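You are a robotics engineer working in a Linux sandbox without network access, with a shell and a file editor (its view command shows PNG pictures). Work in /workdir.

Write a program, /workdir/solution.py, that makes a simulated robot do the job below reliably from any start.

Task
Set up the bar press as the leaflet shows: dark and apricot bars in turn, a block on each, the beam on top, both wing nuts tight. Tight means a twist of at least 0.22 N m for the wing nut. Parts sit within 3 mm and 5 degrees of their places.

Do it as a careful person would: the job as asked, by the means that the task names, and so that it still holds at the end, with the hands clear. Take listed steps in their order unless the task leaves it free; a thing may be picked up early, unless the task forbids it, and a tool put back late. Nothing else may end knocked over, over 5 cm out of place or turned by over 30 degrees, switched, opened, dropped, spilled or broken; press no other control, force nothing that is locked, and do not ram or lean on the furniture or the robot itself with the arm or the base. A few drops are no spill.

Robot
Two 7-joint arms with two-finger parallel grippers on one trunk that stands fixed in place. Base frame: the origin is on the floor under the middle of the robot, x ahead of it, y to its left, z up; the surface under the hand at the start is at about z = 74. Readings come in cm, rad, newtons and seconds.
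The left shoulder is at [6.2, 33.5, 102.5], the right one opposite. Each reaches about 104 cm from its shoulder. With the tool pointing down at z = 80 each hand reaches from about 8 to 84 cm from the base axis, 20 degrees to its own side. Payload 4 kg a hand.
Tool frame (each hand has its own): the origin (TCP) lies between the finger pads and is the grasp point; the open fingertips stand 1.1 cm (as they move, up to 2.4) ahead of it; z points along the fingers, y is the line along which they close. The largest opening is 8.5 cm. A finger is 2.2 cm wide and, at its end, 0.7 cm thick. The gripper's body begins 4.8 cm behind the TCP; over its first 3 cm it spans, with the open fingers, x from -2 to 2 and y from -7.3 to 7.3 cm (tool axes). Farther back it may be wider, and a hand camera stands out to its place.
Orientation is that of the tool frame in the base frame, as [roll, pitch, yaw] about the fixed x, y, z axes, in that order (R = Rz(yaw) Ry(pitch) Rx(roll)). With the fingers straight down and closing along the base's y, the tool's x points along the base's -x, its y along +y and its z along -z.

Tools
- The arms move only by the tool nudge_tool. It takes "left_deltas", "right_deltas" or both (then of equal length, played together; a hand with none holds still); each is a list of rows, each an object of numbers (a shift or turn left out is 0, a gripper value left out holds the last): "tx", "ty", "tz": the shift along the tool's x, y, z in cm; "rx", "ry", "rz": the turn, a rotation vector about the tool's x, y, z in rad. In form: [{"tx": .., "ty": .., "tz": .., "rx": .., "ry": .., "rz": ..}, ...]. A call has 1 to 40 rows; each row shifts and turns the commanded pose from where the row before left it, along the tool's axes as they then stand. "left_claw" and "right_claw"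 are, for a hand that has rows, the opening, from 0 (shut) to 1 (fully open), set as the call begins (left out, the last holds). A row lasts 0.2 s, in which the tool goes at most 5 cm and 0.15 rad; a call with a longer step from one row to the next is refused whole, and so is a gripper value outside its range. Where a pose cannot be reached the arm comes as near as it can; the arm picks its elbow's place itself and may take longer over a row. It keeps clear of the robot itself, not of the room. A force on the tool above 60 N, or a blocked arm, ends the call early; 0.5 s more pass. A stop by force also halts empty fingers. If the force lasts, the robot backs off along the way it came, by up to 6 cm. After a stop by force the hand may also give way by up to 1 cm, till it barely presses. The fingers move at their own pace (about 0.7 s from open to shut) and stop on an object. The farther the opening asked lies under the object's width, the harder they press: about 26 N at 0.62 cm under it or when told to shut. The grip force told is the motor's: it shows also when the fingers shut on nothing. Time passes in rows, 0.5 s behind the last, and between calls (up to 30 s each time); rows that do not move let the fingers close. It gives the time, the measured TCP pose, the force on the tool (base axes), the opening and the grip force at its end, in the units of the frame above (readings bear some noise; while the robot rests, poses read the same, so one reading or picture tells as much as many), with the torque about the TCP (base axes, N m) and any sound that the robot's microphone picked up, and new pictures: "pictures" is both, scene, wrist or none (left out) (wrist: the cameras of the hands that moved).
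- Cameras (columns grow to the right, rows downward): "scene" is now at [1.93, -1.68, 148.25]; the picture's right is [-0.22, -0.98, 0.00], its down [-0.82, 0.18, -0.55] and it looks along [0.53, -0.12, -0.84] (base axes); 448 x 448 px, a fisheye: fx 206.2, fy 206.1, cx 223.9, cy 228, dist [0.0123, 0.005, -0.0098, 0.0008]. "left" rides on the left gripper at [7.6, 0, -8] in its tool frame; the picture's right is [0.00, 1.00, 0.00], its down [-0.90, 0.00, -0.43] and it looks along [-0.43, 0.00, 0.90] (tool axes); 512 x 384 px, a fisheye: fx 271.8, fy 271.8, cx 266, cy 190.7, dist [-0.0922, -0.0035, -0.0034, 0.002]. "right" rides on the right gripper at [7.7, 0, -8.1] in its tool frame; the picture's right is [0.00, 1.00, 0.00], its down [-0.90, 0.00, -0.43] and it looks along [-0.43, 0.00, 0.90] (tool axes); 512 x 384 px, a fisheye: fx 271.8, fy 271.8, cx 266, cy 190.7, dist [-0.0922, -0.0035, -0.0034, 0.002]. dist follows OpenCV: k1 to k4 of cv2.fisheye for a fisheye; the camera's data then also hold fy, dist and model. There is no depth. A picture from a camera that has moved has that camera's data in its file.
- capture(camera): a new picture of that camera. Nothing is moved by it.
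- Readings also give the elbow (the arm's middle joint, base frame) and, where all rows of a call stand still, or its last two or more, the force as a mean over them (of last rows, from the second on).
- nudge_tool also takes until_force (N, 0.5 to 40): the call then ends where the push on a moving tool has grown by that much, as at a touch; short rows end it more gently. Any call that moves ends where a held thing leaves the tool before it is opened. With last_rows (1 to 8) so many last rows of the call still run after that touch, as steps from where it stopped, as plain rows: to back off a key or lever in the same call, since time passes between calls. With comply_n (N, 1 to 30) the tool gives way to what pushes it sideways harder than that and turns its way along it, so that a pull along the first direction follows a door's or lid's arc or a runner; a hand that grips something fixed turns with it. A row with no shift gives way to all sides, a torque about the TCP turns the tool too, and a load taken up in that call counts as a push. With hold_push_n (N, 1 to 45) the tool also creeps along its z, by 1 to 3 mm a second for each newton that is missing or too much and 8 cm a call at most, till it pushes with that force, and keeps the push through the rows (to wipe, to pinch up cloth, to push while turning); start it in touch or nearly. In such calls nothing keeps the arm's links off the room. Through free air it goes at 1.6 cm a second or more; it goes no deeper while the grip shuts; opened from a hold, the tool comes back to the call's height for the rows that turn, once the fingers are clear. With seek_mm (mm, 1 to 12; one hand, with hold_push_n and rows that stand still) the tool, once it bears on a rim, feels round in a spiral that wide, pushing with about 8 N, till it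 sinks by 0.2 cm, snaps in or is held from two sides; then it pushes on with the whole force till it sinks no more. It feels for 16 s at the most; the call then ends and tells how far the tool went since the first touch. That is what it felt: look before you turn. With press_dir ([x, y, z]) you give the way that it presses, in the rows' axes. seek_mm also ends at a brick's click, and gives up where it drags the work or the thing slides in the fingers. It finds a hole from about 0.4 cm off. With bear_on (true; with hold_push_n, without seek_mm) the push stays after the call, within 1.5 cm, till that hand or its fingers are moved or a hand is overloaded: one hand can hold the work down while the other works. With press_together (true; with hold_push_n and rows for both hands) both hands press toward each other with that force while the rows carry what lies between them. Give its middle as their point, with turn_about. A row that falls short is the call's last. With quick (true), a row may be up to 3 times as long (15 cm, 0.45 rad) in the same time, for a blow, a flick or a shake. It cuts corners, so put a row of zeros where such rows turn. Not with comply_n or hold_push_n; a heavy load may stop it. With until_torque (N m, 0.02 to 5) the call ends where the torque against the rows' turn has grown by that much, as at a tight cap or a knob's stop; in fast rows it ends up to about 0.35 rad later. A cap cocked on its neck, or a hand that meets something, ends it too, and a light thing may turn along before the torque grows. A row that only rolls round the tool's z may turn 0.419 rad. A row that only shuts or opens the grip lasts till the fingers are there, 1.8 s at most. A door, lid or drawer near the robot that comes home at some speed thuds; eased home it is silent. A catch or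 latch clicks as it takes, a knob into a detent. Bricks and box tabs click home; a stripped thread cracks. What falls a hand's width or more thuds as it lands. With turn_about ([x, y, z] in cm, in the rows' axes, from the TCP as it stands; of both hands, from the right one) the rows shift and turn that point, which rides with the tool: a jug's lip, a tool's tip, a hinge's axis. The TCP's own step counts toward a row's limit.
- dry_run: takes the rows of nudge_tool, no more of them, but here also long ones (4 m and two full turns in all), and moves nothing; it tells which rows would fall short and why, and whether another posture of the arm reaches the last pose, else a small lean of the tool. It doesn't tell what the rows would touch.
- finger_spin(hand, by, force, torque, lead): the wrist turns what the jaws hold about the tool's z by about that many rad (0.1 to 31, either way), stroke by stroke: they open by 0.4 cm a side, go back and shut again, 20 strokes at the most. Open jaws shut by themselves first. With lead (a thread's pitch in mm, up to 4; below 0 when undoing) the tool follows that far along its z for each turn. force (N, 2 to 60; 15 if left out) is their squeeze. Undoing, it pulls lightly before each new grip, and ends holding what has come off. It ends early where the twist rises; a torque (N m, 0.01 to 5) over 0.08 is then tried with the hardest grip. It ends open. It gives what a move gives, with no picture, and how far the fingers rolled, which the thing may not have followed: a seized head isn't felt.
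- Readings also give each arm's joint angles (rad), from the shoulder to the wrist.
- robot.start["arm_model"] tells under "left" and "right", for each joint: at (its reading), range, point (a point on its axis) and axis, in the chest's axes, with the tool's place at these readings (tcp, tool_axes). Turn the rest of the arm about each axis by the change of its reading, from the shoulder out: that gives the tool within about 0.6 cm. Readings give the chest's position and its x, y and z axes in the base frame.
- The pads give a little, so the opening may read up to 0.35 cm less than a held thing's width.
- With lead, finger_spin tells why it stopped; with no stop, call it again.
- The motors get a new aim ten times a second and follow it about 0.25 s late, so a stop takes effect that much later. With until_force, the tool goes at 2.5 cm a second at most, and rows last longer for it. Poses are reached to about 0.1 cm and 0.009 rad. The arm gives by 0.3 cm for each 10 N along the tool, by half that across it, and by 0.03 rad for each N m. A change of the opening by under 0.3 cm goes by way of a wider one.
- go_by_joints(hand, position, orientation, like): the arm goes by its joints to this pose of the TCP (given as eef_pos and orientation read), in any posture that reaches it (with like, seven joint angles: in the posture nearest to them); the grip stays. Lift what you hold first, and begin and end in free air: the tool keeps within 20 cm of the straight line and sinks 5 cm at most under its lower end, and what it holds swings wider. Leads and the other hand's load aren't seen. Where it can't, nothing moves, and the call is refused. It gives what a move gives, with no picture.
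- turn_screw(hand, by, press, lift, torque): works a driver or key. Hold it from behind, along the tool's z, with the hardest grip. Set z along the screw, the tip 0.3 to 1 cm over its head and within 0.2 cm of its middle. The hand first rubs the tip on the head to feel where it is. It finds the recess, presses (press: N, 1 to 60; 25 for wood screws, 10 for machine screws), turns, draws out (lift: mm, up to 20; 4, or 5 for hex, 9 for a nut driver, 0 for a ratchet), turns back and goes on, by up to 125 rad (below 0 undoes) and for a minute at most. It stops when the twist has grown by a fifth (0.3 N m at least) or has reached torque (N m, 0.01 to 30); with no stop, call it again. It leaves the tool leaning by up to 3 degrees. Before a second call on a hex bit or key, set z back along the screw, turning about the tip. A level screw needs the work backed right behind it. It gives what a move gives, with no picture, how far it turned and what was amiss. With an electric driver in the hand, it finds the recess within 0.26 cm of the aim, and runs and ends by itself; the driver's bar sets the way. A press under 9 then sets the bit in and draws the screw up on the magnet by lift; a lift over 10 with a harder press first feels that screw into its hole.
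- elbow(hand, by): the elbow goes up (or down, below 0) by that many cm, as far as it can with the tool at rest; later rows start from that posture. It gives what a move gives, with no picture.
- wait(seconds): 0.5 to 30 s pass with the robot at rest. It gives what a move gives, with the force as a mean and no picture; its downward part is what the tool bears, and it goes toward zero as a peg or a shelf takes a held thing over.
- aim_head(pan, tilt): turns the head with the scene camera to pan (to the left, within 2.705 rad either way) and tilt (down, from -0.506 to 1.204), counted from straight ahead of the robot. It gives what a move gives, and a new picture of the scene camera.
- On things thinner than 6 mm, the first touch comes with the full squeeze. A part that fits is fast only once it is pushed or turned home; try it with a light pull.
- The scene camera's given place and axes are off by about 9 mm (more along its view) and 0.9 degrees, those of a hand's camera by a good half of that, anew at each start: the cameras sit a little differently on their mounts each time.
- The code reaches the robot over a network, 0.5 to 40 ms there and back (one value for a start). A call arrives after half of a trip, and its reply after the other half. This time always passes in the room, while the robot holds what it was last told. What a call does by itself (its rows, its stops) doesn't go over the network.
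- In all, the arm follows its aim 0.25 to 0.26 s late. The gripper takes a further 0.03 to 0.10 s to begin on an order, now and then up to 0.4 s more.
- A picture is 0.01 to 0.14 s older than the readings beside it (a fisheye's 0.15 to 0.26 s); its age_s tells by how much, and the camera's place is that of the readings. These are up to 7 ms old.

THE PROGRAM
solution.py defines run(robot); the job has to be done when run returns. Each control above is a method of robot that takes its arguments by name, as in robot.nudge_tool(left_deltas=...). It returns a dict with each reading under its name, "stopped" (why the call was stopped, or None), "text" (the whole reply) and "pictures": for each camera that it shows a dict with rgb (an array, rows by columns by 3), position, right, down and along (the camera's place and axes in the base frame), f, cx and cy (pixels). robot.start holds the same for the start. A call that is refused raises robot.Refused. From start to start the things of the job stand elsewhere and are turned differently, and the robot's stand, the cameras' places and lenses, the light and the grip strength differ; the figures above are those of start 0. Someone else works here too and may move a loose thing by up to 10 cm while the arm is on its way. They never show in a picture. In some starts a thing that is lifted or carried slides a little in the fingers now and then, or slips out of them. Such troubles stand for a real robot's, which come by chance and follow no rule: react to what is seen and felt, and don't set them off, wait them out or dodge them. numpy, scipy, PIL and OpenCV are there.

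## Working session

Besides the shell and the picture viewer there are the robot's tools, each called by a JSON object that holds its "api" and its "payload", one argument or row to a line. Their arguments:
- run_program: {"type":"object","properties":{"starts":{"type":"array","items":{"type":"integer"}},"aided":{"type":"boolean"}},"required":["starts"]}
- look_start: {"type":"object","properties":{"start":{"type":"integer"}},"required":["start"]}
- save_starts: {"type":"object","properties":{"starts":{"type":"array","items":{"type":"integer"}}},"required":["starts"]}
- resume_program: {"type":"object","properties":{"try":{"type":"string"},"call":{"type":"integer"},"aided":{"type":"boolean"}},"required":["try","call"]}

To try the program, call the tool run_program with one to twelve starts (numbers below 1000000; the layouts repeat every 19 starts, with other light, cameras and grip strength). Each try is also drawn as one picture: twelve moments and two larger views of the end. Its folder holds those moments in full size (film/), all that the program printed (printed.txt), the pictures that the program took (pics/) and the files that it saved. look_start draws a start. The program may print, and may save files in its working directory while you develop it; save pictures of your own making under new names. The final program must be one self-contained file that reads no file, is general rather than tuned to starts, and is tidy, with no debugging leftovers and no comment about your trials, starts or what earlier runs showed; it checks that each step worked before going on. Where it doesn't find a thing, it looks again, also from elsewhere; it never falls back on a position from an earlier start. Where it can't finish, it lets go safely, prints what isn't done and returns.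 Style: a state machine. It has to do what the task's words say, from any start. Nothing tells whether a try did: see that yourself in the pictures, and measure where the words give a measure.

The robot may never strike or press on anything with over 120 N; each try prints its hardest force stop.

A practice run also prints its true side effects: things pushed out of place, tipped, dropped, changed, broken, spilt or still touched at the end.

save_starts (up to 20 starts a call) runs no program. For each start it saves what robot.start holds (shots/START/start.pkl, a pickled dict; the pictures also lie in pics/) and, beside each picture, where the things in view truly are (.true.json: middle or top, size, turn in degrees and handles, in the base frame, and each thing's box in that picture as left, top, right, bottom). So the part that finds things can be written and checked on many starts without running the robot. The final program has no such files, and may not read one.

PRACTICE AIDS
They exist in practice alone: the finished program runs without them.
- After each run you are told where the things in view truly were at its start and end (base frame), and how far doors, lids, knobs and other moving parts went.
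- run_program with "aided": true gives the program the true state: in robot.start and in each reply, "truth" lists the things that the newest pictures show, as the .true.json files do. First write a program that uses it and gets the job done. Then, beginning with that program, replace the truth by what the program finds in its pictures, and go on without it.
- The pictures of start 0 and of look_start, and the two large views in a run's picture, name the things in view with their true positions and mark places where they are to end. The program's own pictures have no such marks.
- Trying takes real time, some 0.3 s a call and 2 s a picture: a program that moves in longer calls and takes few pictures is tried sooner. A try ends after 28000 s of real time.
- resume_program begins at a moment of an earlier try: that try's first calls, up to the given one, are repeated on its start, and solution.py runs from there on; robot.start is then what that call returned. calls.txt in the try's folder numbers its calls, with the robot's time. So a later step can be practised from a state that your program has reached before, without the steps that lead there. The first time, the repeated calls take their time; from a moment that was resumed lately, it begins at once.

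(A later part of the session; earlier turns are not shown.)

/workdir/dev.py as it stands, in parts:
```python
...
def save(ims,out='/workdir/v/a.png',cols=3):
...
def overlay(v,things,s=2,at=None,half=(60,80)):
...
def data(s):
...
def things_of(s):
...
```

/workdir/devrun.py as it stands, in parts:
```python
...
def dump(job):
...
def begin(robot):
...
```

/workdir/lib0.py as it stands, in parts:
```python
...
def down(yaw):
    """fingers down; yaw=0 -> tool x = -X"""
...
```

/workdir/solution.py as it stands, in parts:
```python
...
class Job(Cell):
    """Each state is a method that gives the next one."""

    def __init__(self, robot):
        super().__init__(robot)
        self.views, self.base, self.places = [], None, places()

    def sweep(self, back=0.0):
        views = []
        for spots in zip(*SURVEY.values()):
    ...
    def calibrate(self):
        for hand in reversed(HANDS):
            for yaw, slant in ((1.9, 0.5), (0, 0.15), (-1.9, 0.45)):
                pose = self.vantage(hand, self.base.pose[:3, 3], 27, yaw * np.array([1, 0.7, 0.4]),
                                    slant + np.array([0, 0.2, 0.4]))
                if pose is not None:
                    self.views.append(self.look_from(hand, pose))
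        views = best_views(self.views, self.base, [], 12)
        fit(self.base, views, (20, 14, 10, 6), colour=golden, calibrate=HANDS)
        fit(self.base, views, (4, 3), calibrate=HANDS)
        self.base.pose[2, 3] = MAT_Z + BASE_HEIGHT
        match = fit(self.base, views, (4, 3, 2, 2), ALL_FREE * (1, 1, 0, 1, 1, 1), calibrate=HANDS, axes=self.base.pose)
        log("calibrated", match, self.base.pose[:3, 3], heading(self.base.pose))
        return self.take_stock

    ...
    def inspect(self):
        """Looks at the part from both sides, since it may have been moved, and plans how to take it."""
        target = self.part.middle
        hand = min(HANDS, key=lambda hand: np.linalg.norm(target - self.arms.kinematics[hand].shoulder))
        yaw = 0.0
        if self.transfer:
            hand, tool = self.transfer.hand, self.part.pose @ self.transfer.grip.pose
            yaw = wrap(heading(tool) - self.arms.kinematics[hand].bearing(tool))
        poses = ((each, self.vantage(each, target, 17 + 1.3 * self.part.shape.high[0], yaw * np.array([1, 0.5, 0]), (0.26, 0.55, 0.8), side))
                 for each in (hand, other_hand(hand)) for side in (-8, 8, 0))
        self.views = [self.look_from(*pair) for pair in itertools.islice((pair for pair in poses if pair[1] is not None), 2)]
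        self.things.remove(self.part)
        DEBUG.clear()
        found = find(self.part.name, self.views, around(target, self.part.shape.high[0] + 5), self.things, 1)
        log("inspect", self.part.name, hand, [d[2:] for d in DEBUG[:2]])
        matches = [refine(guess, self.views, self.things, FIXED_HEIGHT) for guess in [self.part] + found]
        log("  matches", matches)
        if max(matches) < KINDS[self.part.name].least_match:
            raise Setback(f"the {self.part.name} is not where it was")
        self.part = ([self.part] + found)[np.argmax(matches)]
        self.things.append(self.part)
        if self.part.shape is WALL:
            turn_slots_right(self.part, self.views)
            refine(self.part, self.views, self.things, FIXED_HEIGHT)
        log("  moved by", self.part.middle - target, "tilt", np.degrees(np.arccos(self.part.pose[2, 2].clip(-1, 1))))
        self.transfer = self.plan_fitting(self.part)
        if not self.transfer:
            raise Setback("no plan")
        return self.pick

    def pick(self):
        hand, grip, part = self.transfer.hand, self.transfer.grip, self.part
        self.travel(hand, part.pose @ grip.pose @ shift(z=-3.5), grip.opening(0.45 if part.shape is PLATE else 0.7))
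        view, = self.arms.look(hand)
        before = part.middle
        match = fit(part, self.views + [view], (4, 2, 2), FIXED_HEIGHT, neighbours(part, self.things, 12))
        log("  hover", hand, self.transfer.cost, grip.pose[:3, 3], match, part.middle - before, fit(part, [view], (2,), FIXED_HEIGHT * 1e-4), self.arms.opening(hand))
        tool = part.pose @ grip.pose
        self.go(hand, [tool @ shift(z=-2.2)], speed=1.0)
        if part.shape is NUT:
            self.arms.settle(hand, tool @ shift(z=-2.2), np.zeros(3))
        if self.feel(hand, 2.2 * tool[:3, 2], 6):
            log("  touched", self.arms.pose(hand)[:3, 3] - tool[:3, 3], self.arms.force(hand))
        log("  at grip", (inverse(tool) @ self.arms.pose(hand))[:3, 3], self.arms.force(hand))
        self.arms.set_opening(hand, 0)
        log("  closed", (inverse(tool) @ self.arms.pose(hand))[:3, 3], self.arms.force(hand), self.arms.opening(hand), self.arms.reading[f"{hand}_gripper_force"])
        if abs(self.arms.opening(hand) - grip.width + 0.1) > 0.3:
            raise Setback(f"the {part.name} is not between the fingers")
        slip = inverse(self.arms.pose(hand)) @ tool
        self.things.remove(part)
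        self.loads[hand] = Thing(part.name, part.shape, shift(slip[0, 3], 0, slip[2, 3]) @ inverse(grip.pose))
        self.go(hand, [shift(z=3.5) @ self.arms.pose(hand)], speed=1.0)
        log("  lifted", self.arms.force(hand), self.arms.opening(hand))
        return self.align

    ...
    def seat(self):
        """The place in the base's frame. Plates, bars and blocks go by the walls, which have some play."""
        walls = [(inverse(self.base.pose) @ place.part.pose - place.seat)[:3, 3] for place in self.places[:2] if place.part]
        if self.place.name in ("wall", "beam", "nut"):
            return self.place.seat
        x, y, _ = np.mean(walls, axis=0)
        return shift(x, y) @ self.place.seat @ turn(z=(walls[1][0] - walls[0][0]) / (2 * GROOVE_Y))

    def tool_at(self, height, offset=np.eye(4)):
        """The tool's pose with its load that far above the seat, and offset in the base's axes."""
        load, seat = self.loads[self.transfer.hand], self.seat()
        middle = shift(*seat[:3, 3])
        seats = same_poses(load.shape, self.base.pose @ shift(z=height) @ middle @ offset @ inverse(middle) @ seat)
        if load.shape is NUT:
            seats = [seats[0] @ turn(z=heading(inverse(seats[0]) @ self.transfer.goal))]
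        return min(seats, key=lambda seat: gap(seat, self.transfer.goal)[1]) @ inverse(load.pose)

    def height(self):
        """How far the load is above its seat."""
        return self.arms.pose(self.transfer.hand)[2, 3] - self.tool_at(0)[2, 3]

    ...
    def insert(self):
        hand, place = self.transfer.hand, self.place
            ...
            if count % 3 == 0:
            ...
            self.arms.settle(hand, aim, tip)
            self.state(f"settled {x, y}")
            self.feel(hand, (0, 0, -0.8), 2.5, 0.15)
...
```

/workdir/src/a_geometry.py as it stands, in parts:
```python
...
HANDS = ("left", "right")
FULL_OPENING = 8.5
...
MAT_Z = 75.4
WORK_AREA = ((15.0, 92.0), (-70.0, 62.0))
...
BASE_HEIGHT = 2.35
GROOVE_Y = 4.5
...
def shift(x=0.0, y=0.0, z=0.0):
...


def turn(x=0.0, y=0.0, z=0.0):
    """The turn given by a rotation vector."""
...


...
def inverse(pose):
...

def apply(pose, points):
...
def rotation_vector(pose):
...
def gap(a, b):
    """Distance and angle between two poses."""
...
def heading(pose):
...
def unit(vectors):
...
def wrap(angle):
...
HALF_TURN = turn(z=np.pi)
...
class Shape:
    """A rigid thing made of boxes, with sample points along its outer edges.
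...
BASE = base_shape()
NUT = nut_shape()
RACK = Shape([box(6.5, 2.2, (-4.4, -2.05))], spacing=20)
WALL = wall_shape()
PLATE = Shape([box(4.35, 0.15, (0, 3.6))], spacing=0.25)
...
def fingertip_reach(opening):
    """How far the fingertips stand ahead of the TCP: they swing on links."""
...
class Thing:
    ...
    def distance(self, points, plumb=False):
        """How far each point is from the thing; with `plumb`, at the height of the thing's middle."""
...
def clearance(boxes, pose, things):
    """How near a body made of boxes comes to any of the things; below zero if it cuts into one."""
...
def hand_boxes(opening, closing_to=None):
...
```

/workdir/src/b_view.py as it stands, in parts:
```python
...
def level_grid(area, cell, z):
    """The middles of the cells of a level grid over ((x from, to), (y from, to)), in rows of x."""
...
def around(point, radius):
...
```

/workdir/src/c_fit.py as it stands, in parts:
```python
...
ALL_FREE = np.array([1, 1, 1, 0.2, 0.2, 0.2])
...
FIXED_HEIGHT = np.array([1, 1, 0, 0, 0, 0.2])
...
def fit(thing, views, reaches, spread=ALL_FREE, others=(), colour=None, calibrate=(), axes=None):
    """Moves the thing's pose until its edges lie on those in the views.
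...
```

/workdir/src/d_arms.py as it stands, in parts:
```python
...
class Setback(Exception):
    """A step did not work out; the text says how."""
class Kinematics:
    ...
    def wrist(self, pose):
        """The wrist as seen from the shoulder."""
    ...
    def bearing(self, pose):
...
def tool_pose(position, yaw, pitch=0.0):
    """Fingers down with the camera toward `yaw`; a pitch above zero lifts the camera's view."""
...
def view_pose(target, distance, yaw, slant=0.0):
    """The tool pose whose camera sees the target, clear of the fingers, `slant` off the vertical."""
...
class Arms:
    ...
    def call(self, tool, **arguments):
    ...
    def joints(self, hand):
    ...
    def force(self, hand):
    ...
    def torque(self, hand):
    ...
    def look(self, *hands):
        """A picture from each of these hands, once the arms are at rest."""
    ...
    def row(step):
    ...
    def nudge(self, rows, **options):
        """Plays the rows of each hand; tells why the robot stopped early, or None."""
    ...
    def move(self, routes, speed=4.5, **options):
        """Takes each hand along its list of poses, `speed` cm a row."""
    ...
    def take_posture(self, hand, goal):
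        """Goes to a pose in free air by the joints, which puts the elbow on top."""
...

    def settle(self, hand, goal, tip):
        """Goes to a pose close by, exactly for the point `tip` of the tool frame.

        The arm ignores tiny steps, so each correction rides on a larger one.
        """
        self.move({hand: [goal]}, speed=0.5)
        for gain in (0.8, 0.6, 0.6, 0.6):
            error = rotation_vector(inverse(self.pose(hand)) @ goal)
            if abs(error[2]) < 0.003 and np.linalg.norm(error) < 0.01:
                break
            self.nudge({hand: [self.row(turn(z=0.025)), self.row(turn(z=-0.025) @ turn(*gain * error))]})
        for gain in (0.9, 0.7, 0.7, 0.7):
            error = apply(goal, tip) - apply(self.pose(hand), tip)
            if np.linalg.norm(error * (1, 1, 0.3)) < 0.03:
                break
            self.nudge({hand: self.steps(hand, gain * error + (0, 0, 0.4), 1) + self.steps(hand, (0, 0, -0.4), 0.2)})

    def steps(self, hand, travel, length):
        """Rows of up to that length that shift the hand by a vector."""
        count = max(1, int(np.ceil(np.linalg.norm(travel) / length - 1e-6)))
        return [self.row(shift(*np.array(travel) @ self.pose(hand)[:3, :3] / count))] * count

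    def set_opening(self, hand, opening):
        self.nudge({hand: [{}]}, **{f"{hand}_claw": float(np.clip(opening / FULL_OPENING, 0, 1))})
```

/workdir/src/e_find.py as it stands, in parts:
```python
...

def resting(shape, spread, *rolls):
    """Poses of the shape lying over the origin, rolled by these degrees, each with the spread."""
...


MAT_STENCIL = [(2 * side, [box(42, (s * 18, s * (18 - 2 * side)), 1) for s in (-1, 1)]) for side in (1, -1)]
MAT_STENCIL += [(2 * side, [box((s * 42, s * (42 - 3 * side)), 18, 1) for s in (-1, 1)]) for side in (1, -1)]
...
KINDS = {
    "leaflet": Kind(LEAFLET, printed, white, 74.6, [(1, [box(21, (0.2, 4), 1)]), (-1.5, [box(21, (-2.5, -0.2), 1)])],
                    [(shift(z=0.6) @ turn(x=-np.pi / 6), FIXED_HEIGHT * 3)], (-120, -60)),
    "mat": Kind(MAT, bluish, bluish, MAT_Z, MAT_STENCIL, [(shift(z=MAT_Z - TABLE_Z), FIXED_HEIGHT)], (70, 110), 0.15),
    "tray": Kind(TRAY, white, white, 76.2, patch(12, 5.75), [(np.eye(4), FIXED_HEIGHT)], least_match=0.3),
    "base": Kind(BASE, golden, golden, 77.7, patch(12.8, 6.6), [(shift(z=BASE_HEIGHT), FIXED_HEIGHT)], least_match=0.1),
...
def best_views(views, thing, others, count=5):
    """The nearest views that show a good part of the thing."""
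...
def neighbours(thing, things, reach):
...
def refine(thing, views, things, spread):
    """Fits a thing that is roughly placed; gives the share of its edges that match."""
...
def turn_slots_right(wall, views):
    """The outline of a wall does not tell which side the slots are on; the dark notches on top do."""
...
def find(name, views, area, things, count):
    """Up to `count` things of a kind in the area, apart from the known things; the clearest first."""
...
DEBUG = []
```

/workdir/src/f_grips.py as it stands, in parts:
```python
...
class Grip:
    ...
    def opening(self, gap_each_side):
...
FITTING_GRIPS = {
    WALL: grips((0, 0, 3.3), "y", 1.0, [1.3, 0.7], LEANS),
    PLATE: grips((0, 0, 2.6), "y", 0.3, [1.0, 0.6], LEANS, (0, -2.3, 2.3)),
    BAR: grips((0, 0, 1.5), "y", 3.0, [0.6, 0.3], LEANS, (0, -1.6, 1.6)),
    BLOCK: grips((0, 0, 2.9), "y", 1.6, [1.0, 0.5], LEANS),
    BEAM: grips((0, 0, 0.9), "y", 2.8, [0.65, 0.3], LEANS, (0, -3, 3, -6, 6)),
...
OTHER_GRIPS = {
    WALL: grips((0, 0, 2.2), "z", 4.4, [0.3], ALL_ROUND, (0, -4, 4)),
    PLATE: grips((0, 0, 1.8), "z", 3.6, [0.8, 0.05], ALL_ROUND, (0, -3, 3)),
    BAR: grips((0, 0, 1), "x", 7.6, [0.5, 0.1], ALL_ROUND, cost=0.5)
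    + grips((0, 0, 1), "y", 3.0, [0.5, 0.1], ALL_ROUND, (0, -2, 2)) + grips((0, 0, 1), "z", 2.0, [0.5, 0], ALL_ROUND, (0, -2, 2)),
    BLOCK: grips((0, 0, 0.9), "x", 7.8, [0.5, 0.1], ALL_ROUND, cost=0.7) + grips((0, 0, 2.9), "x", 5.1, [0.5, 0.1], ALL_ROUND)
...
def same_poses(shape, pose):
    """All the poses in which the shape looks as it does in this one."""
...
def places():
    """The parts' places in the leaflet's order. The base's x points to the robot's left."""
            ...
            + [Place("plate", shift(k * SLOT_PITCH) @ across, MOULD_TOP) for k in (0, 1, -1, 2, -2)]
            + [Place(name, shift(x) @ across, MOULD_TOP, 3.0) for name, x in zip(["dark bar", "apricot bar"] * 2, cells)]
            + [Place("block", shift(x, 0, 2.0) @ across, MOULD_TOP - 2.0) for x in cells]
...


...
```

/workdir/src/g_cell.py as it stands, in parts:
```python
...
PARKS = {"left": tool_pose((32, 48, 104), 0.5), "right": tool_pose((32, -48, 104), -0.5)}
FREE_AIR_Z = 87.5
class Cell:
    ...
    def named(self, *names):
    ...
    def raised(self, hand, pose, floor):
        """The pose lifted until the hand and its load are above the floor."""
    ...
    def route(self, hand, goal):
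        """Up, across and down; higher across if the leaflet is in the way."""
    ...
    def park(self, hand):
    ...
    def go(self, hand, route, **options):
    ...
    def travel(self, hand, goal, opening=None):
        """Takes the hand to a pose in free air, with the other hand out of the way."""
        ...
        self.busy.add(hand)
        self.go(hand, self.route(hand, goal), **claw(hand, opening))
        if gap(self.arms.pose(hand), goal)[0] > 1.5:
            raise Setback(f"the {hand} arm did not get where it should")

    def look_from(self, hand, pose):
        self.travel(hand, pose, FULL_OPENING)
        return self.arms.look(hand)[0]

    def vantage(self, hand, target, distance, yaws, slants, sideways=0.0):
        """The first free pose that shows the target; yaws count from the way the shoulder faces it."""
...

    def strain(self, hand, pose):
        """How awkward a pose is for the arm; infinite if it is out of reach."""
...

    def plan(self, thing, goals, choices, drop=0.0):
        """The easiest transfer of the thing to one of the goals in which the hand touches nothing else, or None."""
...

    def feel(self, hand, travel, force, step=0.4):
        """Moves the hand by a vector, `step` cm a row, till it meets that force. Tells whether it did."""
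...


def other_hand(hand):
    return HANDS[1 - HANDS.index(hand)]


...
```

```bash
cd /workdir; sed -i 's/WALL: grips((0, 0, 3.3), "y", 1.0, \[1.3, 0.7\], LEANS)/WALL: grips((0, 0, 3.3), "y", 1.0, [0.75], LEANS)/; s/0.3, \[1.0, 0.6\], LEANS/0.3, [0.85, 0.5], LEANS/' src/f_grips.py
python - <<'E'
p='src/d_arms.py'; s=open(p).read()
a=s.index('    def settle(');b=s.index('    def steps(')
s=s[:a]+'''    def settle(self, hand, goal, tip):
        """Goes to a pose close by, exactly for the point `tip` of the tool frame. Tells whether the way was free.

        The arm ignores tiny steps, so each correction rides on a larger one.
        """
        if self.move({hand: [goal]}, speed=0.5, until_force=4):
            return False
        for gain in (0.8, 0.6, 0.6, 0.6):
            error = rotation_vector(inverse(self.pose(hand)) @ goal)
            if abs(error[2]) < 0.003 and np.linalg.norm(error) < 0.01:
                break
            self.nudge({hand: [self.row(turn(z=0.025)), self.row(turn(z=-0.025) @ turn(*gain * error))]}, until_force=4)
        for gain in (0.9, 0.7, 0.7, 0.7):
            error = apply(goal, tip) - apply(self.pose(hand), tip)
            if np.linalg.norm(error * (1, 1, 0.3)) < 0.03:
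                break
            rows = self.steps(hand, gain * error + (0, 0, 0.4), 1) + self.steps(hand, (0, 0, -0.4), 0.2)
            if self.nudge({hand: rows}, until_force=4):
                return False
        return True

    def roll(self, hand, angle, step=0.4, **options):
        """Rolls the hand about its own axis, clockwise as seen from the wrist."""
        count = max(1, int(np.ceil(abs(angle) / step)))
        return self.nudge({hand: [{"rz": angle / count}] * count}, **options)

    def rolled(self, hand):
        """How far the last joint is rolled clockwise from the middle of its range."""
        return -self.kinematics[hand].sense * self.joints(hand)[6]

'''+s[b:]
s=s.replace('''    def set_opening(self, hand, opening):
        self.nudge({hand: [{}]}, **{f"{hand}_claw": float(np.clip(opening / FULL_OPENING, 0, 1))})''','''    def set_opening(self, hand, opening):
        self.nudge({hand: [{}]}, **claw(hand, opening))

    def body(self, hand):
        """The hand as a thing that is in the way."""
        return Thing("hand", Shape(hand_boxes(self.opening(hand)), spacing=2), self.pose(hand))


def claw(hand, opening):
    return {} if opening is None else {f"{hand}_claw": float(np.clip(opening / FULL_OPENING, 0, 1))}


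def other_hand(hand):
    return HANDS[1 - HANDS.index(hand)]''')
open(p,'w').write(s)
p='src/g_cell.py'; s=open(p).read()
s=s[:s.index('\n\ndef other_hand')]+'\n'
s=s.replace('''        self.go(hand, self.route(hand, goal), **claw(hand, opening))
        if gap''','''        self.go(hand, self.route(hand, goal), **claw(hand, opening))
        if abs(self.arms.joints(hand)[2]) > 0.7:
            log("elbow", self.arms.joints(hand))
            self.arms.call("elbow", hand=hand, by=20)
            log("elbow", self.arms.joints(hand))
        if gap''')
s=s.replace('''        self.travel(hand, pose, FULL_OPENING)
''','''        self.travel(hand, pose, None if hand in self.loads else FULL_OPENING)
''')
s=s.replace('''    def strain(self''','''    def look_round(self, target, distance, hands=HANDS):
        """Views of a spot from the left, the front and the right."""
        hands = sorted(hands, key=lambda hand: np.linalg.norm(target - self.arms.kinematics[hand].shoulder))
        views = []
        for yaw, slant in ((1.9, 0.5), (0, 0.15), (-1.9, 0.45)):
            for hand in hands:
                pose = self.vantage(hand, target, distance, yaw * np.array([1, 0.7, 0.4]), slant + np.array([0, 0.2, 0.4]))
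                if pose is not None:
                    views.append(self.look_from(hand, pose))
                    break
        return views

    def strain(self''')
s=s.replace('''    def feel(self''','''    def free_poses(self, part):
        """Upright poses for the part on clear spots of the mat; roomy ones that both hands reach come first."""
        others = [thing for thing in self.things if thing.name not in ("table", "mat") and thing is not part]
        spots = apply(self.named("mat")[0].pose, level_grid(((-37.5, 37.5), (-13.5, 13.5)), 3, 0).reshape(-1, 3))
        room = np.min([thing.distance(spots, plumb=True) for thing in others], axis=0).clip(max=9)
        reaches = [np.linalg.norm((spots - arm.shoulder)[:, :2], axis=1) for arm in self.arms.kinematics.values()]
        awkward = sum(np.maximum(np.abs(reach - 48) - 12, 0) for reach in reaches)
        for index in np.argsort(0.3 * awkward - room)[:60]:
            for yaw in np.arange(0, np.pi, np.pi / 6):
                pose = shift(*spots[index]) @ turn(z=yaw)
                if clearance(part.shape.boxes, pose, others) > 2:
                    yield pose

    def feel(self''')
open(p,'w').write(s)
E
cat > src/h_job.py <<'E'
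# ---------------------------------------------------------------- the job

SURVEY = {"left": [(36, 36), (64, 36), (64, 10), (36, 10)], "right": [(36, -16), (64, -16), (64, -44), (36, -44)]}
STOCK = {"wall": 2, "plate": 5, "beam": 1, "apricot bar": 2, "block": 4, "dark bar": 2, "nut": 2}
THREAD_PITCH = 0.125
TIGHT_TWIST = 0.34
MOST_SETBACKS = 8


class Job(Cell):
    """Each state is a method that gives the next one."""

    def __init__(self, robot):
        super().__init__(robot)
        self.views, self.base, self.places = [], None, places()
        self.place = self.part = self.transfer = None
        self.setbacks = 0

    def step(self, state):
        try:
            return state()
        except Setback as setback:
            log("SETBACK", state.__name__, setback)
            print(f"Setback: {setback}.")
            self.setbacks += 1
            return self.recover if self.setbacks <= MOST_SETBACKS else None

    # ------------------------------------------------------------ looking about

    def sweep(self, back=0.0):
        for hand in HANDS:
            self.go(hand, [self.raised(hand, self.arms.pose(hand), FREE_AIR_Z + 7)])
        views = []
        for spots in zip(*SURVEY.values()):
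            poses = {hand: view_pose(np.array([x - back, y, MAT_Z]), 36, 0, 0.09 + back / 30)
                     for hand, (x, y) in zip(HANDS, spots)}
            if views:
                self.arms.move({hand: [pose] for hand, pose in poses.items()}, **claw("left", FULL_OPENING), **claw("right", FULL_OPENING))
            else:
                for hand, pose in poses.items():
                    self.arms.take_posture(hand, pose)
            views += self.arms.look(*HANDS)
        self.busy = set(HANDS)
        return views

    def survey(self):
        self.views = self.sweep(4 * (self.setbacks % 3))
        found = find("base", self.views, WORK_AREA, self.things, 1)
        if not found:
            raise Setback("the base is not to be seen")
        self.base, = found
        self.things.append(self.base)
        self.base.pose = shift(*self.base.pose[:2, 3], MAT_Z + BASE_HEIGHT) @ turn(z=heading(self.base.pose) % np.pi)
        views = best_views(self.views, self.base, [], 12)
        fit(self.base, views, (20, 14, 10, 6), FIXED_HEIGHT, colour=golden, calibrate=HANDS)
        fit(self.base, views, (4, 3, 2), FIXED_HEIGHT, calibrate=HANDS)
        self.things += find("leaflet", self.views, np.round(self.base.pose[:2, 3])[:, None] + ((6, 40), (-42, 42)), self.things, 1)
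        return self.calibrate

    def calibrate(self):
        for hand in reversed(HANDS):
            self.views += self.look_round(self.base.pose[:3, 3], 27, [hand])
        views = best_views(self.views, self.base, [], 12)
        fit(self.base, views, (20, 14, 10, 6), colour=golden, calibrate=HANDS)
        fit(self.base, views, (4, 3), calibrate=HANDS)
        self.base.pose[2, 3] = MAT_Z + BASE_HEIGHT
        match = fit(self.base, views, (4, 3, 2, 2), ALL_FREE * (1, 1, 0, 1, 1, 1), calibrate=HANDS, axes=self.base.pose)
        log("calibrated", match, self.base.pose[:3, 3], heading(self.base.pose))
        return self.take_stock

    def take_stock(self):
        for name in ("mat", "tray"):
            self.things += find(name, self.views, WORK_AREA, self.things, 1)
        self.area = np.round(self.named("mat")[0].pose[:2, 3])[:, None] + ((-20, 42), (-64, 48))
        for name, count in STOCK.items():
            found = find(name, self.views, self.area, self.things, count)
            self.things += found
            if name == "plate":
                self.things += [Thing("rack", RACK, t.pose @ shift(z=t.shape.high[2])) for t in self.named("wall", "plate")]
            log(name, [thing.middle.round(1).tolist() for thing in found])
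        return self.choose

    def search(self):
        """Looks for a missing part round the spot where it was last, and then all over the table."""
        name, found = self.place.name, []
        if self.part:
            self.views = self.look_round(self.part.middle, 28)
            found = find(name, self.views, around(self.part.middle, 18), self.things, 1)
        if not found:
            self.views = self.sweep(4 * ((1 + self.setbacks) % 3))
            found = find(name, self.views, self.area, self.things, STOCK[name] - len(self.named(name)))
        log("search", name, [(thing.middle, thing.pose[2, 2]) for thing in found])
        self.part = None
        if not found:
            raise Setback(f"no {name} is to be seen")
        self.things += found
        return self.choose

    # ------------------------------------------------------------ fetching a part

    def loose(self, name):
        return [thing for thing in self.named(name) if all(place.part is not thing for place in self.places)]

    def plan_fitting(self, part):
        seat = self.base.pose @ self.place.seat
        goals = same_poses(part.shape, seat)
        if part.shape is NUT:  # a far stud is reached with the hand leaning a little
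            leans = [turn(*lean * unit(np.cross(seat[:3, 3] - arm.shoulder, (0, 0, 1))))
                     for arm in self.arms.kinematics.values() for lean in (0, 0.04, 0.08)]
            goals = [shift(*seat[:3, 3]) @ lean @ turn(z=yaw) for lean in leans for yaw in np.arange(0, 2 * np.pi, np.pi / 3)]
        return self.plan(part, goals, FITTING_GRIPS[part.shape], self.place.drop)

    def plan_setting_down(self, part):
        """A transfer to a clear spot from which the part can be fitted: upright, nearly so, or else as it lies."""
        self.things.remove(part)
        handy = (pose for pose in self.free_poses(part) if self.plan_fitting(replace(part, pose=pose)))
        spots = list(itertools.islice(handy, 12))
        self.things.append(part)
        lying = turn(z=-heading(part.pose)) @ shift(*-part.pose[:3, 3]) @ part.pose
        for attitudes in ([np.eye(4)], [turn(x=0.45), turn(x=-0.45)], [lying]):
            goals = [goal for attitude in attitudes for spot in spots for flip in (np.eye(4), HALF_TURN)
                     for goal in same_poses(part.shape, spot @ flip @ on_level(part.shape, attitude))]
            transfer = self.plan(part, goals, FITTING_GRIPS[part.shape] + OTHER_GRIPS[part.shape])
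            if transfer:
                return transfer
        return None

    def choose(self):
        place = next((place for place in self.places if place.part is None), None)
        if place is None:
            return self.finish
        if place is not self.place:
            self.place, self.part, self.setbacks = place, None, 0
        parts = self.loose(place.name)
        if self.part in parts:
            parts = [self.part]
        if not parts:
            return self.search
        plans = [plan for plan in map(self.plan_fitting, parts) if plan]
        self.transfer = min(plans, key=lambda plan: plan.cost, default=None)
        self.part = self.transfer.thing if plans else parts[0]
        return self.inspect

    def inspect(self):
        """Looks at the part from both sides, since it may have been moved, and plans how to take it."""
        target = self.part.middle
        hand = min(HANDS, key=lambda hand: np.linalg.norm(target - self.arms.kinematics[hand].shoulder))
        yaw = 0.0
        if self.transfer:
            hand, tool = self.transfer.hand, self.part.pose @ self.transfer.grip.pose
            yaw = wrap(heading(tool) - self.arms.kinematics[hand].bearing(tool))
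        poses = ((each, self.vantage(each, target, 17 + 1.3 * self.part.shape.high[0], yaw * np.array([1, 0.5, 0]), (0.26, 0.55, 0.8), side))
                 for each in (hand, other_hand(hand)) for side in (-8, 8, 0))
        self.views = [self.look_from(*pair) for pair in itertools.islice((pair for pair in poses if pair[1] is not None), 2)]
        self.things.remove(self.part)
        DEBUG.clear()
        guesses = [replace(self.part)] + find(self.part.name, self.views, around(target, self.part.shape.high[0] + 5), self.things, 1)
        matches = [refine(guess, self.views, self.things, FIXED_HEIGHT) for guess in guesses]
        log("inspect", self.part.name, hand, np.array(matches), [(d[2], d[3].max()) for d in DEBUG[:2]])
        if max(matches) < max(0.4, KINDS[self.part.name].least_match):
            return self.search
        self.part = guesses[np.argmax(np.array(matches) + 0.03 * np.arange(len(matches)))]
        self.things.append(self.part)
        if self.part.shape is WALL:
            turn_slots_right(self.part, self.views)
            refine(self.part, self.views, self.things, FIXED_HEIGHT)
        log("  moved by", self.part.middle - target, "tilt", np.degrees(np.arccos(self.part.pose[2, 2].clip(-1, 1))))
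        self.transfer = self.plan_fitting(self.part)
        self.fitting = self.transfer is not None
        self.transfer = self.transfer or self.plan_setting_down(self.part)
        if not self.transfer:
            raise Setback(f"there is no way to take the {self.part.name}")
        return self.pick

    def pick(self):
        hand, grip, part = self.transfer.hand, self.transfer.grip, self.part
        self.travel(hand, part.pose @ grip.pose @ shift(z=-3.5), grip.opening(0.45 if part.shape is PLATE else 0.7))
        view, = self.arms.look(hand)
        seen, others = replace(part), neighbours(part, self.things, 12)
        match = fit(seen, [view], (8, 4, 2), FIXED_HEIGHT, others)
        log("  hover", hand, self.fitting, self.transfer.cost, grip.width, match, seen.middle - part.middle, np.degrees(np.arccos(-view.tool[2, 2])))
        if match < 0.3 or np.linalg.norm(seen.middle - part.middle) > 0.4:
            raise Setback(f"the {part.name} has been moved")
        fit(part, self.views + [view], (4, 2, 2), FIXED_HEIGHT, others)
        tool = part.pose @ grip.pose
        if part.shape is NUT or grip.width > 7:
            self.arms.settle(hand, tool @ shift(z=-2.2), np.zeros(3))
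        else:
            self.arms.move({hand: [tool @ shift(z=-2.2)]}, speed=0.5, until_force=6)
        self.feel(hand, ((tool - self.arms.pose(hand))[:3, 3] @ tool[:3, 2]) * tool[:3, 2], 6)
        log("  at grip", (inverse(tool) @ self.arms.pose(hand))[:3, 3], self.arms.force(hand))
        if gap(tool, self.arms.pose(hand))[0] > 0.5:
            raise Setback(f"the fingers met something above the {part.name}")
        self.arms.set_opening(hand, 0)
        log("  closed", (inverse(tool) @ self.arms.pose(hand))[:3, 3], self.arms.force(hand), self.arms.opening(hand), self.arms.reading[f"{hand}_gripper_force"])
        if not self.has_grip():
            raise Setback(f"the {part.name} is not between the fingers")
        slip = inverse(self.arms.pose(hand)) @ tool
        self.things.remove(part)
        self.loads[hand] = Thing(part.name, part.shape, shift(slip[0, 3], 0, slip[2, 3]) @ inverse(grip.pose))
        if self.feel(hand, (0, 0, 3.5), 12, 0.5):
            log("  lift stopped", self.arms.reading["stopped"])
        return self.align if self.fitting else self.set_down

    def has_grip(self):
        width = self.transfer.grip.width
        return -min(0.45, 0.6 * width) < self.arms.opening(self.transfer.hand) - width < 0.25

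    def check_load(self):
        if not self.has_grip():
            raise Setback(f"the {self.part.name} has slipped out of the fingers")

    def carry(self, goal, last):
        """Takes the load to a pose, with care over the last cm of the way down."""
        hand = self.transfer.hand
        self.check_load()
        self.travel(hand, shift(z=last) @ goal)
        self.check_load()
        touched = self.feel(hand, (0, 0, -last), 4, 0.5)
        self.check_load()
        return not touched

    def let_go(self, pose):
        """Opens the fingers and draws them back; the part is then known to be at the pose."""
        hand = self.transfer.hand
        self.arms.set_opening(hand, self.transfer.grip.opening(0.3 if self.fitting else 0.7))
        self.part = replace(self.loads.pop(hand), pose=pose)
        self.things.append(self.part)
        self.go(hand, [self.arms.pose(hand) @ shift(z=-3)], speed=1.5)

    def set_down(self):
        hand, goal = self.transfer.hand, self.transfer.goal
        self.carry(shift(z=-0.3) @ goal @ inverse(self.loads[hand].pose), 3)
        log("  set down", (self.held(hand).pose - goal)[:3, 3], goal[:3, 3], goal[2, 2])
        self.let_go(goal)
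        return self.choose

    # ------------------------------------------------------------ fitting a part

    def held(self, hand):
        return replace(self.loads[hand], pose=self.arms.pose(hand) @ self.loads[hand].pose)

    def seat(self):
        """The place in the base's frame. Plates, bars and blocks go by the walls, which have some play."""
        if self.place.name in ("wall", "beam", "nut"):
            return self.place.seat
        walls = [(inverse(self.base.pose) @ place.part.pose - place.seat)[:3, 3] for place in self.places[:2]]
        x, y, _ = np.mean(walls, axis=0)
        return shift(x, y) @ self.place.seat @ turn(z=(walls[1][0] - walls[0][0]) / (2 * GROOVE_Y))

    def tool_at(self, height, offset=np.eye(4)):
        """The tool's pose with its load that far above the seat, and offset in the base's axes."""
        load, seat = self.loads[self.transfer.hand], self.seat()
        middle = shift(*seat[:3, 3])
        seats = same_poses(load.shape, self.base.pose @ shift(z=height) @ middle @ offset @ inverse(middle) @ seat)
        if load.shape is NUT:
            seats = [shift(*(seats[0] - self.transfer.goal)[:3, 3]) @ self.transfer.goal]
        return min(seats, key=lambda seat: gap(seat, self.transfer.goal)[1]) @ inverse(load.pose)

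    def height(self):
        """How far the load is above its seat."""
        return self.arms.pose(self.transfer.hand)[2, 3] - self.tool_at(0)[2, 3]

    def move_base(self, pose):
        for place in self.places:
            if place.part:
                place.part.pose = pose @ inverse(self.base.pose) @ place.part.pose
        self.base.pose = pose

    def measure(self):
        """Fits the load, the base and its walls to a picture taken just above the place."""
        hand = self.transfer.hand
        view, = self.arms.look(hand)
        self.check_load()
        held, base = self.held(hand), replace(self.base)
        before = held.pose
        match = fit(held, [view], (6, 3, 2), np.array([0.01, 0.03, 0.01, 0, 0.001, 0.004]), axes=view.tool)
        self.loads[hand].pose = inverse(view.tool) @ held.pose
        log("  load", match, (inverse(view.tool) @ held.pose @ inverse(before) @ view.tool)[:3, 3] * 10, rotation_vector(inverse(view.tool) @ held.pose @ inverse(before) @ view.tool) * 1000)
        parts = [place.part for place in self.places if place.part]
        match = fit(base, [view], (6, 3, 2), FIXED_HEIGHT * 0.03, parts + [held])
        step = inverse(self.base.pose) @ base.pose
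        log("  base", match, step[:3, 3] * 10, heading(step) * 1000)
        if match < 0.45:
            raise Setback("the base is not where it was")
        self.move_base(base.pose)
        for place in self.places[:2]:
            if place.part:
                place.part.pose = self.base.pose @ place.seat
                match = fit(place.part, [view], (4, 2, 2), FIXED_HEIGHT * 0.05, [p for p in parts if p is not place.part] + [held, self.base])
                step = inverse(self.base.pose @ place.seat) @ place.part.pose
                log("  wall", match, step[:3, 3] * 10, heading(step) * 1000)

    def align(self):
        if not self.carry(self.tool_at(self.place.entry + self.place.dip + 0.7, self.place.slant), 2):
            raise Setback(f"the {self.part.name} met the press too early")
        return self.start_nut if self.place.name == "nut" else self.insert

    def state(self, tag):
        hand = self.transfer.hand
        seat, axes = self.tool_at(0), self.base.pose[:3, :3]
        step = self.arms.pose(hand) @ inverse(seat)
        held = self.held(hand).pose; want = seat @ self.loads[hand].pose
        log("  " + tag, (held[:3, 3] - want[:3, 3]) @ axes * 10, (rotation_vector(step) @ axes * 1000).round(), self.arms.force(hand) @ axes, self.arms.torque(hand) @ axes, bool(self.arms.reading["stopped"]), self.arms.opening(hand))

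    def insert(self):
        hand, place = self.transfer.hand, self.place
        for count, (x, y) in enumerate(place.probes):
            if count % 3 == 0:
                self.measure()
            aim = self.tool_at(place.entry + 0.3 + place.dip, shift(x, y) @ place.slant)
            tip = apply(inverse(self.tool_at(0)) @ self.base.pose, self.seat()[:3, 3] + (8.8 * (place.dip > 0), 0, 0))
            free = self.arms.settle(hand, aim, tip)
            self.state(f"settled {x, y}")
            if free:
                self.feel(hand, (0, 0, -0.8), 2.5, 0.15)
            self.state("entered")
            self.check_load()
            if self.height() < place.entry + place.dip - 0.3:
                break
            if self.height() > place.entry + place.dip + 0.25:
                raise Setback(f"the {place.name} met the press too early")
            self.arms.nudge({hand: self.arms.steps(hand, (0, 0, 0.5), 0.5)})
        else:
            raise Setback(f"the {place.name} does not go in")
        if place.name == "wall":
            self.feel(hand, 0.7 * self.base.pose[:3, 0], 2.5, 0.1)
            self.state("slid")
            foot = apply(inverse(self.tool_at(0)) @ self.base.pose, self.seat()[:3, 3])
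            level = shift(*apply(self.arms.pose(hand), foot) - apply(self.tool_at(0), foot) - 0.03 * self.base.pose[:3, 0] - (0, 0, 0.35)) @ self.tool_at(0)
            self.arms.move({hand: [level]}, speed=0.3, until_force=4)
            self.state("level")
        release = self.transfer.goal[2, 3] - (self.base.pose @ place.seat)[2, 3] if place.drop else -0.3
        self.feel(hand, (0, 0, release - self.height()), 5, 0.2)
        self.state("seated")
        if place.name == "wall":
            self.feel(hand, 0.25 * (self.base.pose @ place.seat)[:3, 1], 2.0, 0.1)
            self.state("outward")
        self.let_go(self.base.pose @ self.seat())
        return self.press_home

    def press_home(self):
        """Presses on the part with shut fingers, and so feels whether it is at the right height."""
        hand, part = self.transfer.hand, self.part
        self.arms.set_opening(hand, 0)
        tips = np.array([(x, 0, fingertip_reach(0)) for x in (-1.1, 1.1)])
        top = apply(part.pose, (0, 0, part.shape.high[2]))[2]

        def standing():
            return apply(self.arms.pose(hand), tips)[:, 2].min() - top

        touched = self.feel(hand, (0, 0, -standing() - 0.5), 5, 0.3)
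        height = standing()
        log("  pressed", touched, height)
        self.go(hand, [shift(z=3) @ self.arms.pose(hand)], speed=1.5)
        if not touched or abs(height) > 0.25:
            raise Setback(f"the {part.name} is not seated")
        self.place.part = part
        return self.choose

    # ------------------------------------------------------------ the nuts

    def start_nut(self):
        hand, arms = self.transfer.hand, self.arms
        arms.roll(hand, -2.5 - arms.rolled(hand))
        self.transfer.goal = self.held(hand).pose
        self.measure()
        arms.settle(hand, self.tool_at(self.place.entry + 0.4), self.loads[hand].pose[:3, 3])
        self.state("settled")
        touched = self.feel(hand, (0, 0, -0.9), 2.5, 0.15)
        self.state("touched")
        self.check_load()
        if not touched or self.height() > self.place.entry + 0.25:
            raise Setback("the nut does not sit on the stud")
        arms.roll(hand, 4.1, 0.25, hold_push_n=3)
        self.transfer.goal = self.held(hand).pose
        self.state("turned")
        if not self.feel(hand, (0, 0, 0.4), 3, 0.1):
            raise Setback("the nut's thread has not caught")
        self.state("pulled")
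        return self.tighten

    def tighten(self):
        """Half a turn a stroke, following the thread, until the twist stays up."""
        hand, arms = self.transfer.hand, self.arms
        height, turned = self.height(), np.pi
        self.part = self.held(hand)
        del self.loads[hand]
        for _ in range(30):
            sink = np.clip(height, 0, THREAD_PITCH * turned / (2 * np.pi))
            height -= sink
            arms.set_opening(hand, 5.4)
            back = np.pi if arms.rolled(hand) > 0 else 0
            arms.nudge({hand: [{"tz": sink, "rz": 0.0}] + [{"rz": -back / 8}] * 8})
            arms.set_opening(hand, 0)
            if not self.has_grip():
                raise Setback("the nut is not between the fingers")
            before = arms.pose(hand)
            stopped = arms.roll(hand, np.pi, 0.4 if height > 0.25 else 0.12, until_torque=0.25)
            turned = abs(rotation_vector(inverse(before) @ arms.pose(hand))[2])
            log("  stroke", height, turned, bool(stopped), arms.opening(hand), arms.force(hand), arms.torque(hand), arms.joints(hand))
            for _ in range(10 if stopped or self.twist() > 0.12 else 0):
                arms.nudge({hand: [{"rz": 0.05}] + [{}] * 3})
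                log("    twist", self.twist(), arms.opening(hand), arms.force(hand))
                if self.twist() > TIGHT_TWIST:
                    arms.set_opening(hand, 5.4)
                    arms.look(hand)
                    self.go(hand, [arms.pose(hand) @ shift(z=-4)], speed=1.5)
                    self.place.part = replace(self.part, pose=self.base.pose @ self.place.seat)
                    self.things.append(self.place.part)
                    return self.choose
        raise Setback("the nut does not get tight")

    def twist(self):
        """The torque with which the nut resists."""
        hand = self.transfer.hand
        return -self.arms.torque(hand) @ self.arms.pose(hand)[:3, 2]

    # ------------------------------------------------------------ setbacks and the end

    def recover(self):
        """Backs away, and goes on from what the hand still holds."""
        if not self.transfer:
            return self.choose if self.base else self.survey
        hand = self.transfer.hand
        if hand in self.loads and not self.has_grip():
            self.part = self.held(hand)
            del self.loads[hand]
            log("lost at", self.part.middle, self.arms.reading["stopped"])
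            self.go(hand, [shift(z=3) @ self.arms.pose(hand)], speed=1.5)
            return self.search
        if hand not in self.loads and self.arms.opening(hand) > 0.1:
            self.arms.set_opening(hand, self.arms.opening(hand) + 0.6)
        self.go(hand, [shift(z=3) @ self.arms.pose(hand)], speed=1.5)
        return self.examine if hand in self.loads else self.choose

    def examine(self):
        """Sees anew, with the free hand, where the base stands and how the load sits in the fingers."""
        hand, other = self.transfer.hand, other_hand(self.transfer.hand)
        side = 1 if hand == "left" else -1
        self.travel(hand, tool_pose((40, 5 * side, 100), 0))
        views, held = self.arms.look(hand), self.held(hand)
        for yaw in (1.2, 1.8):
            self.go(other, [view_pose(held.middle, 26, side * yaw, 1.0)], **claw(other, FULL_OPENING))
            views += self.arms.look(other)
        self.go(other, [PARKS[other]])
        self.check_load()
        tool, fingers, best = self.arms.pose(hand), [self.arms.body(hand)], (0, held)
        for x, z, pitch in itertools.product((0, -0.6, 0.6), (0, 0.6), (0, -0.15, 0.15)):
            guess = replace(held, pose=tool @ shift(x, 0, z) @ turn(y=pitch) @ self.loads[hand].pose)
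            match = fit(guess, views, (9, 6, 4, 2, 2), np.array([1, 0.03, 1, 0.005, 0.2, 0.01]), fingers, axes=tool)
            best = max(best, (match, guess), key=lambda pair: pair[0])
        step = inverse(tool) @ best[1].pose @ inverse(self.loads[hand].pose)
        log("examined", best[0], step[:3, 3], rotation_vector(step))
        self.loads[hand].pose = inverse(tool) @ best[1].pose
        views = self.look_round(self.base.pose[:3, 3], 27, [other])
        parts = [place.part for place in self.places if place.part]
        base = replace(self.base)
        match = refine(base, views, parts, FIXED_HEIGHT)
        log("  base", match, (base.pose - self.base.pose)[:3, 3])
        if match < 0.6:
            base, = find("base", views, around(self.base.middle, 26), self.named("mat"), 1) or [base]
        self.move_base(min(same_poses(BASE, base.pose), key=lambda pose: gap(pose, self.base.pose)[1]))
        return self.align if self.fitting else self.set_down

    def finish(self):
        for hand in HANDS:
            self.park(hand)
E
python - <<'E'
p='/workdir/src/e_find.py'; s=open(p).read()
a=s.index('def resting(');b=s.index('MAT_STENCIL = ')
s=s[:a]+'''def on_level(shape, attitude):
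    """The pose of the shape in that attitude, over the origin and just touching its level."""
    pose = attitude @ shift(*-shape.middle)
    return shift(z=-apply(pose, shape.corners)[:, 2].min()) @ pose


def resting(shape, spread, *rolls):
    """Poses of the shape rolled by these degrees, each with the spread."""
    return [(on_level(shape, turn(x=np.radians(roll))), spread) for roll in rolls]


'''+s[b:]
open(p,'w').write(s)
E
cat > ex6.py <<'E'
def run(robot):
    job, state = begin(robot)
    while state:
        if state == job.choose:
            dump(job)
            if sum(p.part is not None for p in job.places) >= int(open('/workdir/upto.txt').read()): break
        try:
            state = job.step(state)
        except Exception:
            log(traceback.format_exc()); print(traceback.format_exc()[-300:]); break
    log("END", sum(p.part is not None for p in job.places)); print("placed", sum(p.part is not None for p in job.places))
E
cat > t6.py <<'E'
exec(open('/workdir/dev.py').read())
import sys
def log(*a): pass
def job_for(s):
    class R: start=pickle.load(open(f'shots/{s}/start.pkl','rb'))
    job=Job(R); job.things=things_of(s); job.base,=job.named('base'); return job
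deg=lambda c:round(np.degrees(np.arccos(np.clip(c,-1,1))))
if __name__=='__main__':
  for s in map(int,sys.argv[1:]):
    job=job_for(s); out=[]; t0=time.time()
    for place in job.places:
        job.place=place; parts=job.loose(place.name)
        plans=[p for p in map(job.plan_fitting,parts) if p]
        if plans:
            p=min(plans,key=lambda p:p.cost); part=p.thing
            if p.cost>0.8: out.append(f'{place.name[0]}:{p.hand[0]}{p.cost:.1f}')
        elif parts:
            part=parts[0]; t1=time.time(); p=job.plan_setting_down(part)
            out.append(f'[{place.name} {part.middle[:2].round()} {deg(part.pose[2,2])} {time.time()-t1:.0f}s -> '+(f'{p.hand} w{p.grip.width} {p.goal[:2,3].round()} tilt{deg(abs(p.goal[2,2]))} leans {deg(-(part.pose@p.grip.pose)[2,2])},{deg(-(p.goal@p.grip.pose)[2,2])} c{p.cost:.1f}]' if p else 'NONE]'))
        else: out.append('missing'); part=Thing(place.name,KINDS[place.name].shape,np.eye(4)); job.things.append(part)
        part.pose=job.base.pose@place.seat; place.part=part
    print(s,round(time.time()-t0),' '.join(out),flush=True)
E
(OMP_NUM_THREADS=1 python t6.py 0 2 3 4 5 6 7 8 9 > /tmp/o1 2>&1 & OMP_NUM_THREADS=1 python t6.py 10 11 12 13 14 15 16 17 18 >/tmp/o2 2>&1; wait); cat /tmp/o1 /tmp/o2
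```

```text
0 154 [block [ 56. -51.] 90 2s -> right w5.1 [ 41. -25.] tilt0 leans 50,40 c3.2] [nut [ 52. -16.] 0 144s -> NONE]
2 8 p:l0.8 d:l1.0
3 62 [apricot bar [ 69. -28.] 90 55s -> right w2.0 [ 46. -24.] tilt90 leans 0,0 c0.0]
4 13 [apricot bar [ 65. -48.] 0 6s -> right w7.6 [ 52. -10.] tilt0 leans 0,0 c0.5]
5 5 d:r1.5 b:r0.9
6 5 
7 8 p:l0.9 d:r2.1 [nut [ 58. -32.] 0 2s -> right w4.24 [46. -9.] tilt0 leans 10,10 c1.6]
8 35 [apricot bar [ 53. -40.] 90 20s -> right w7.6 [28.  0.] tilt0 leans 60,30 c4.6] [beam [20. 11.] 0 9s -> NONE]
9 5 [block [76. -8.] 112 1s -> right w7.8 [ 40. -18.] tilt68 leans 8,8 c1.8]
10 19 missing d:l1.1 [dark bar [ 64. -16.] 90 8s -> left w7.6 [36. -3.] tilt26 leans 30,34 c2.7] [nut [ 38. -39.] 97 5s -> NONE]
11 8 d:l2.2 a:r0.8
12 32 [dark bar [ 50. -43.] 0 20s -> NONE] [nut [ 58. -44.] 93 3s -> NONE]
13 7 
14 29 [apricot bar [ 54. -53.] 0 8s -> right w7.6 [ 41. -12.] tilt0 leans 0,0 c0.5] [block [ 43. -57.] 112 12s -> right w5.1 [ 39. -22.] tilt26 leans 42,44 c4.0]
15 8 b:r1.2
16 7 
17 7 
18 8 
```

```bash
cd /workdir; cat > /tmp/a.py <<'E'
exec(open('/workdir/dev.py').read())
ims=[]
for s,at in ((8,(20,11,76)),(12,(50,-43,75)),(3,(69,-28,75)),(10,(38,-39,75)),(12,(58,-44,75)),(9,(76,-8,75))):
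    V=data(s); T=things_of(s); at=np.array(at,float)
    t=min(T[2:],key=lambda t:np.linalg.norm(t.middle-at)+99*(t.name in('mat','tray','rack')))
    print(s,t.name,t.middle,np.degrees(Rotation.from_matrix(t.pose[:3,:3]).as_euler('xyz')).round())
    v=best_views(V,t,[])[0]
    im=overlay(v,[x for x in T if x.name not in('table','rack','shoulder bar','leaflet')],3,t.middle,(75,85)) if t.name!='nut' else overlay(v,[],9,t.middle,(25,28))
    ims.append(im)
save(ims)
E
OMP_NUM_THREADS=1 python /tmp/a.py
```

```text
8 beam [20.06 11.07 76.2 ] [ 0.  0. 90.]
12 dark bar [ 49.67 -42.91  75.  ] [ 0.  0. -1.]
3 apricot bar [ 69.1 -28.2  75.5] [90.  0. 91.]
10 nut [ 38.02 -39.06  74.9 ] [98. 21.  7.]
12 nut [ 57.77 -44.5   75.  ] [-93.  20. 165.]
9 block [76.29 -8.22 75.36] [112.   0.  89.]
```

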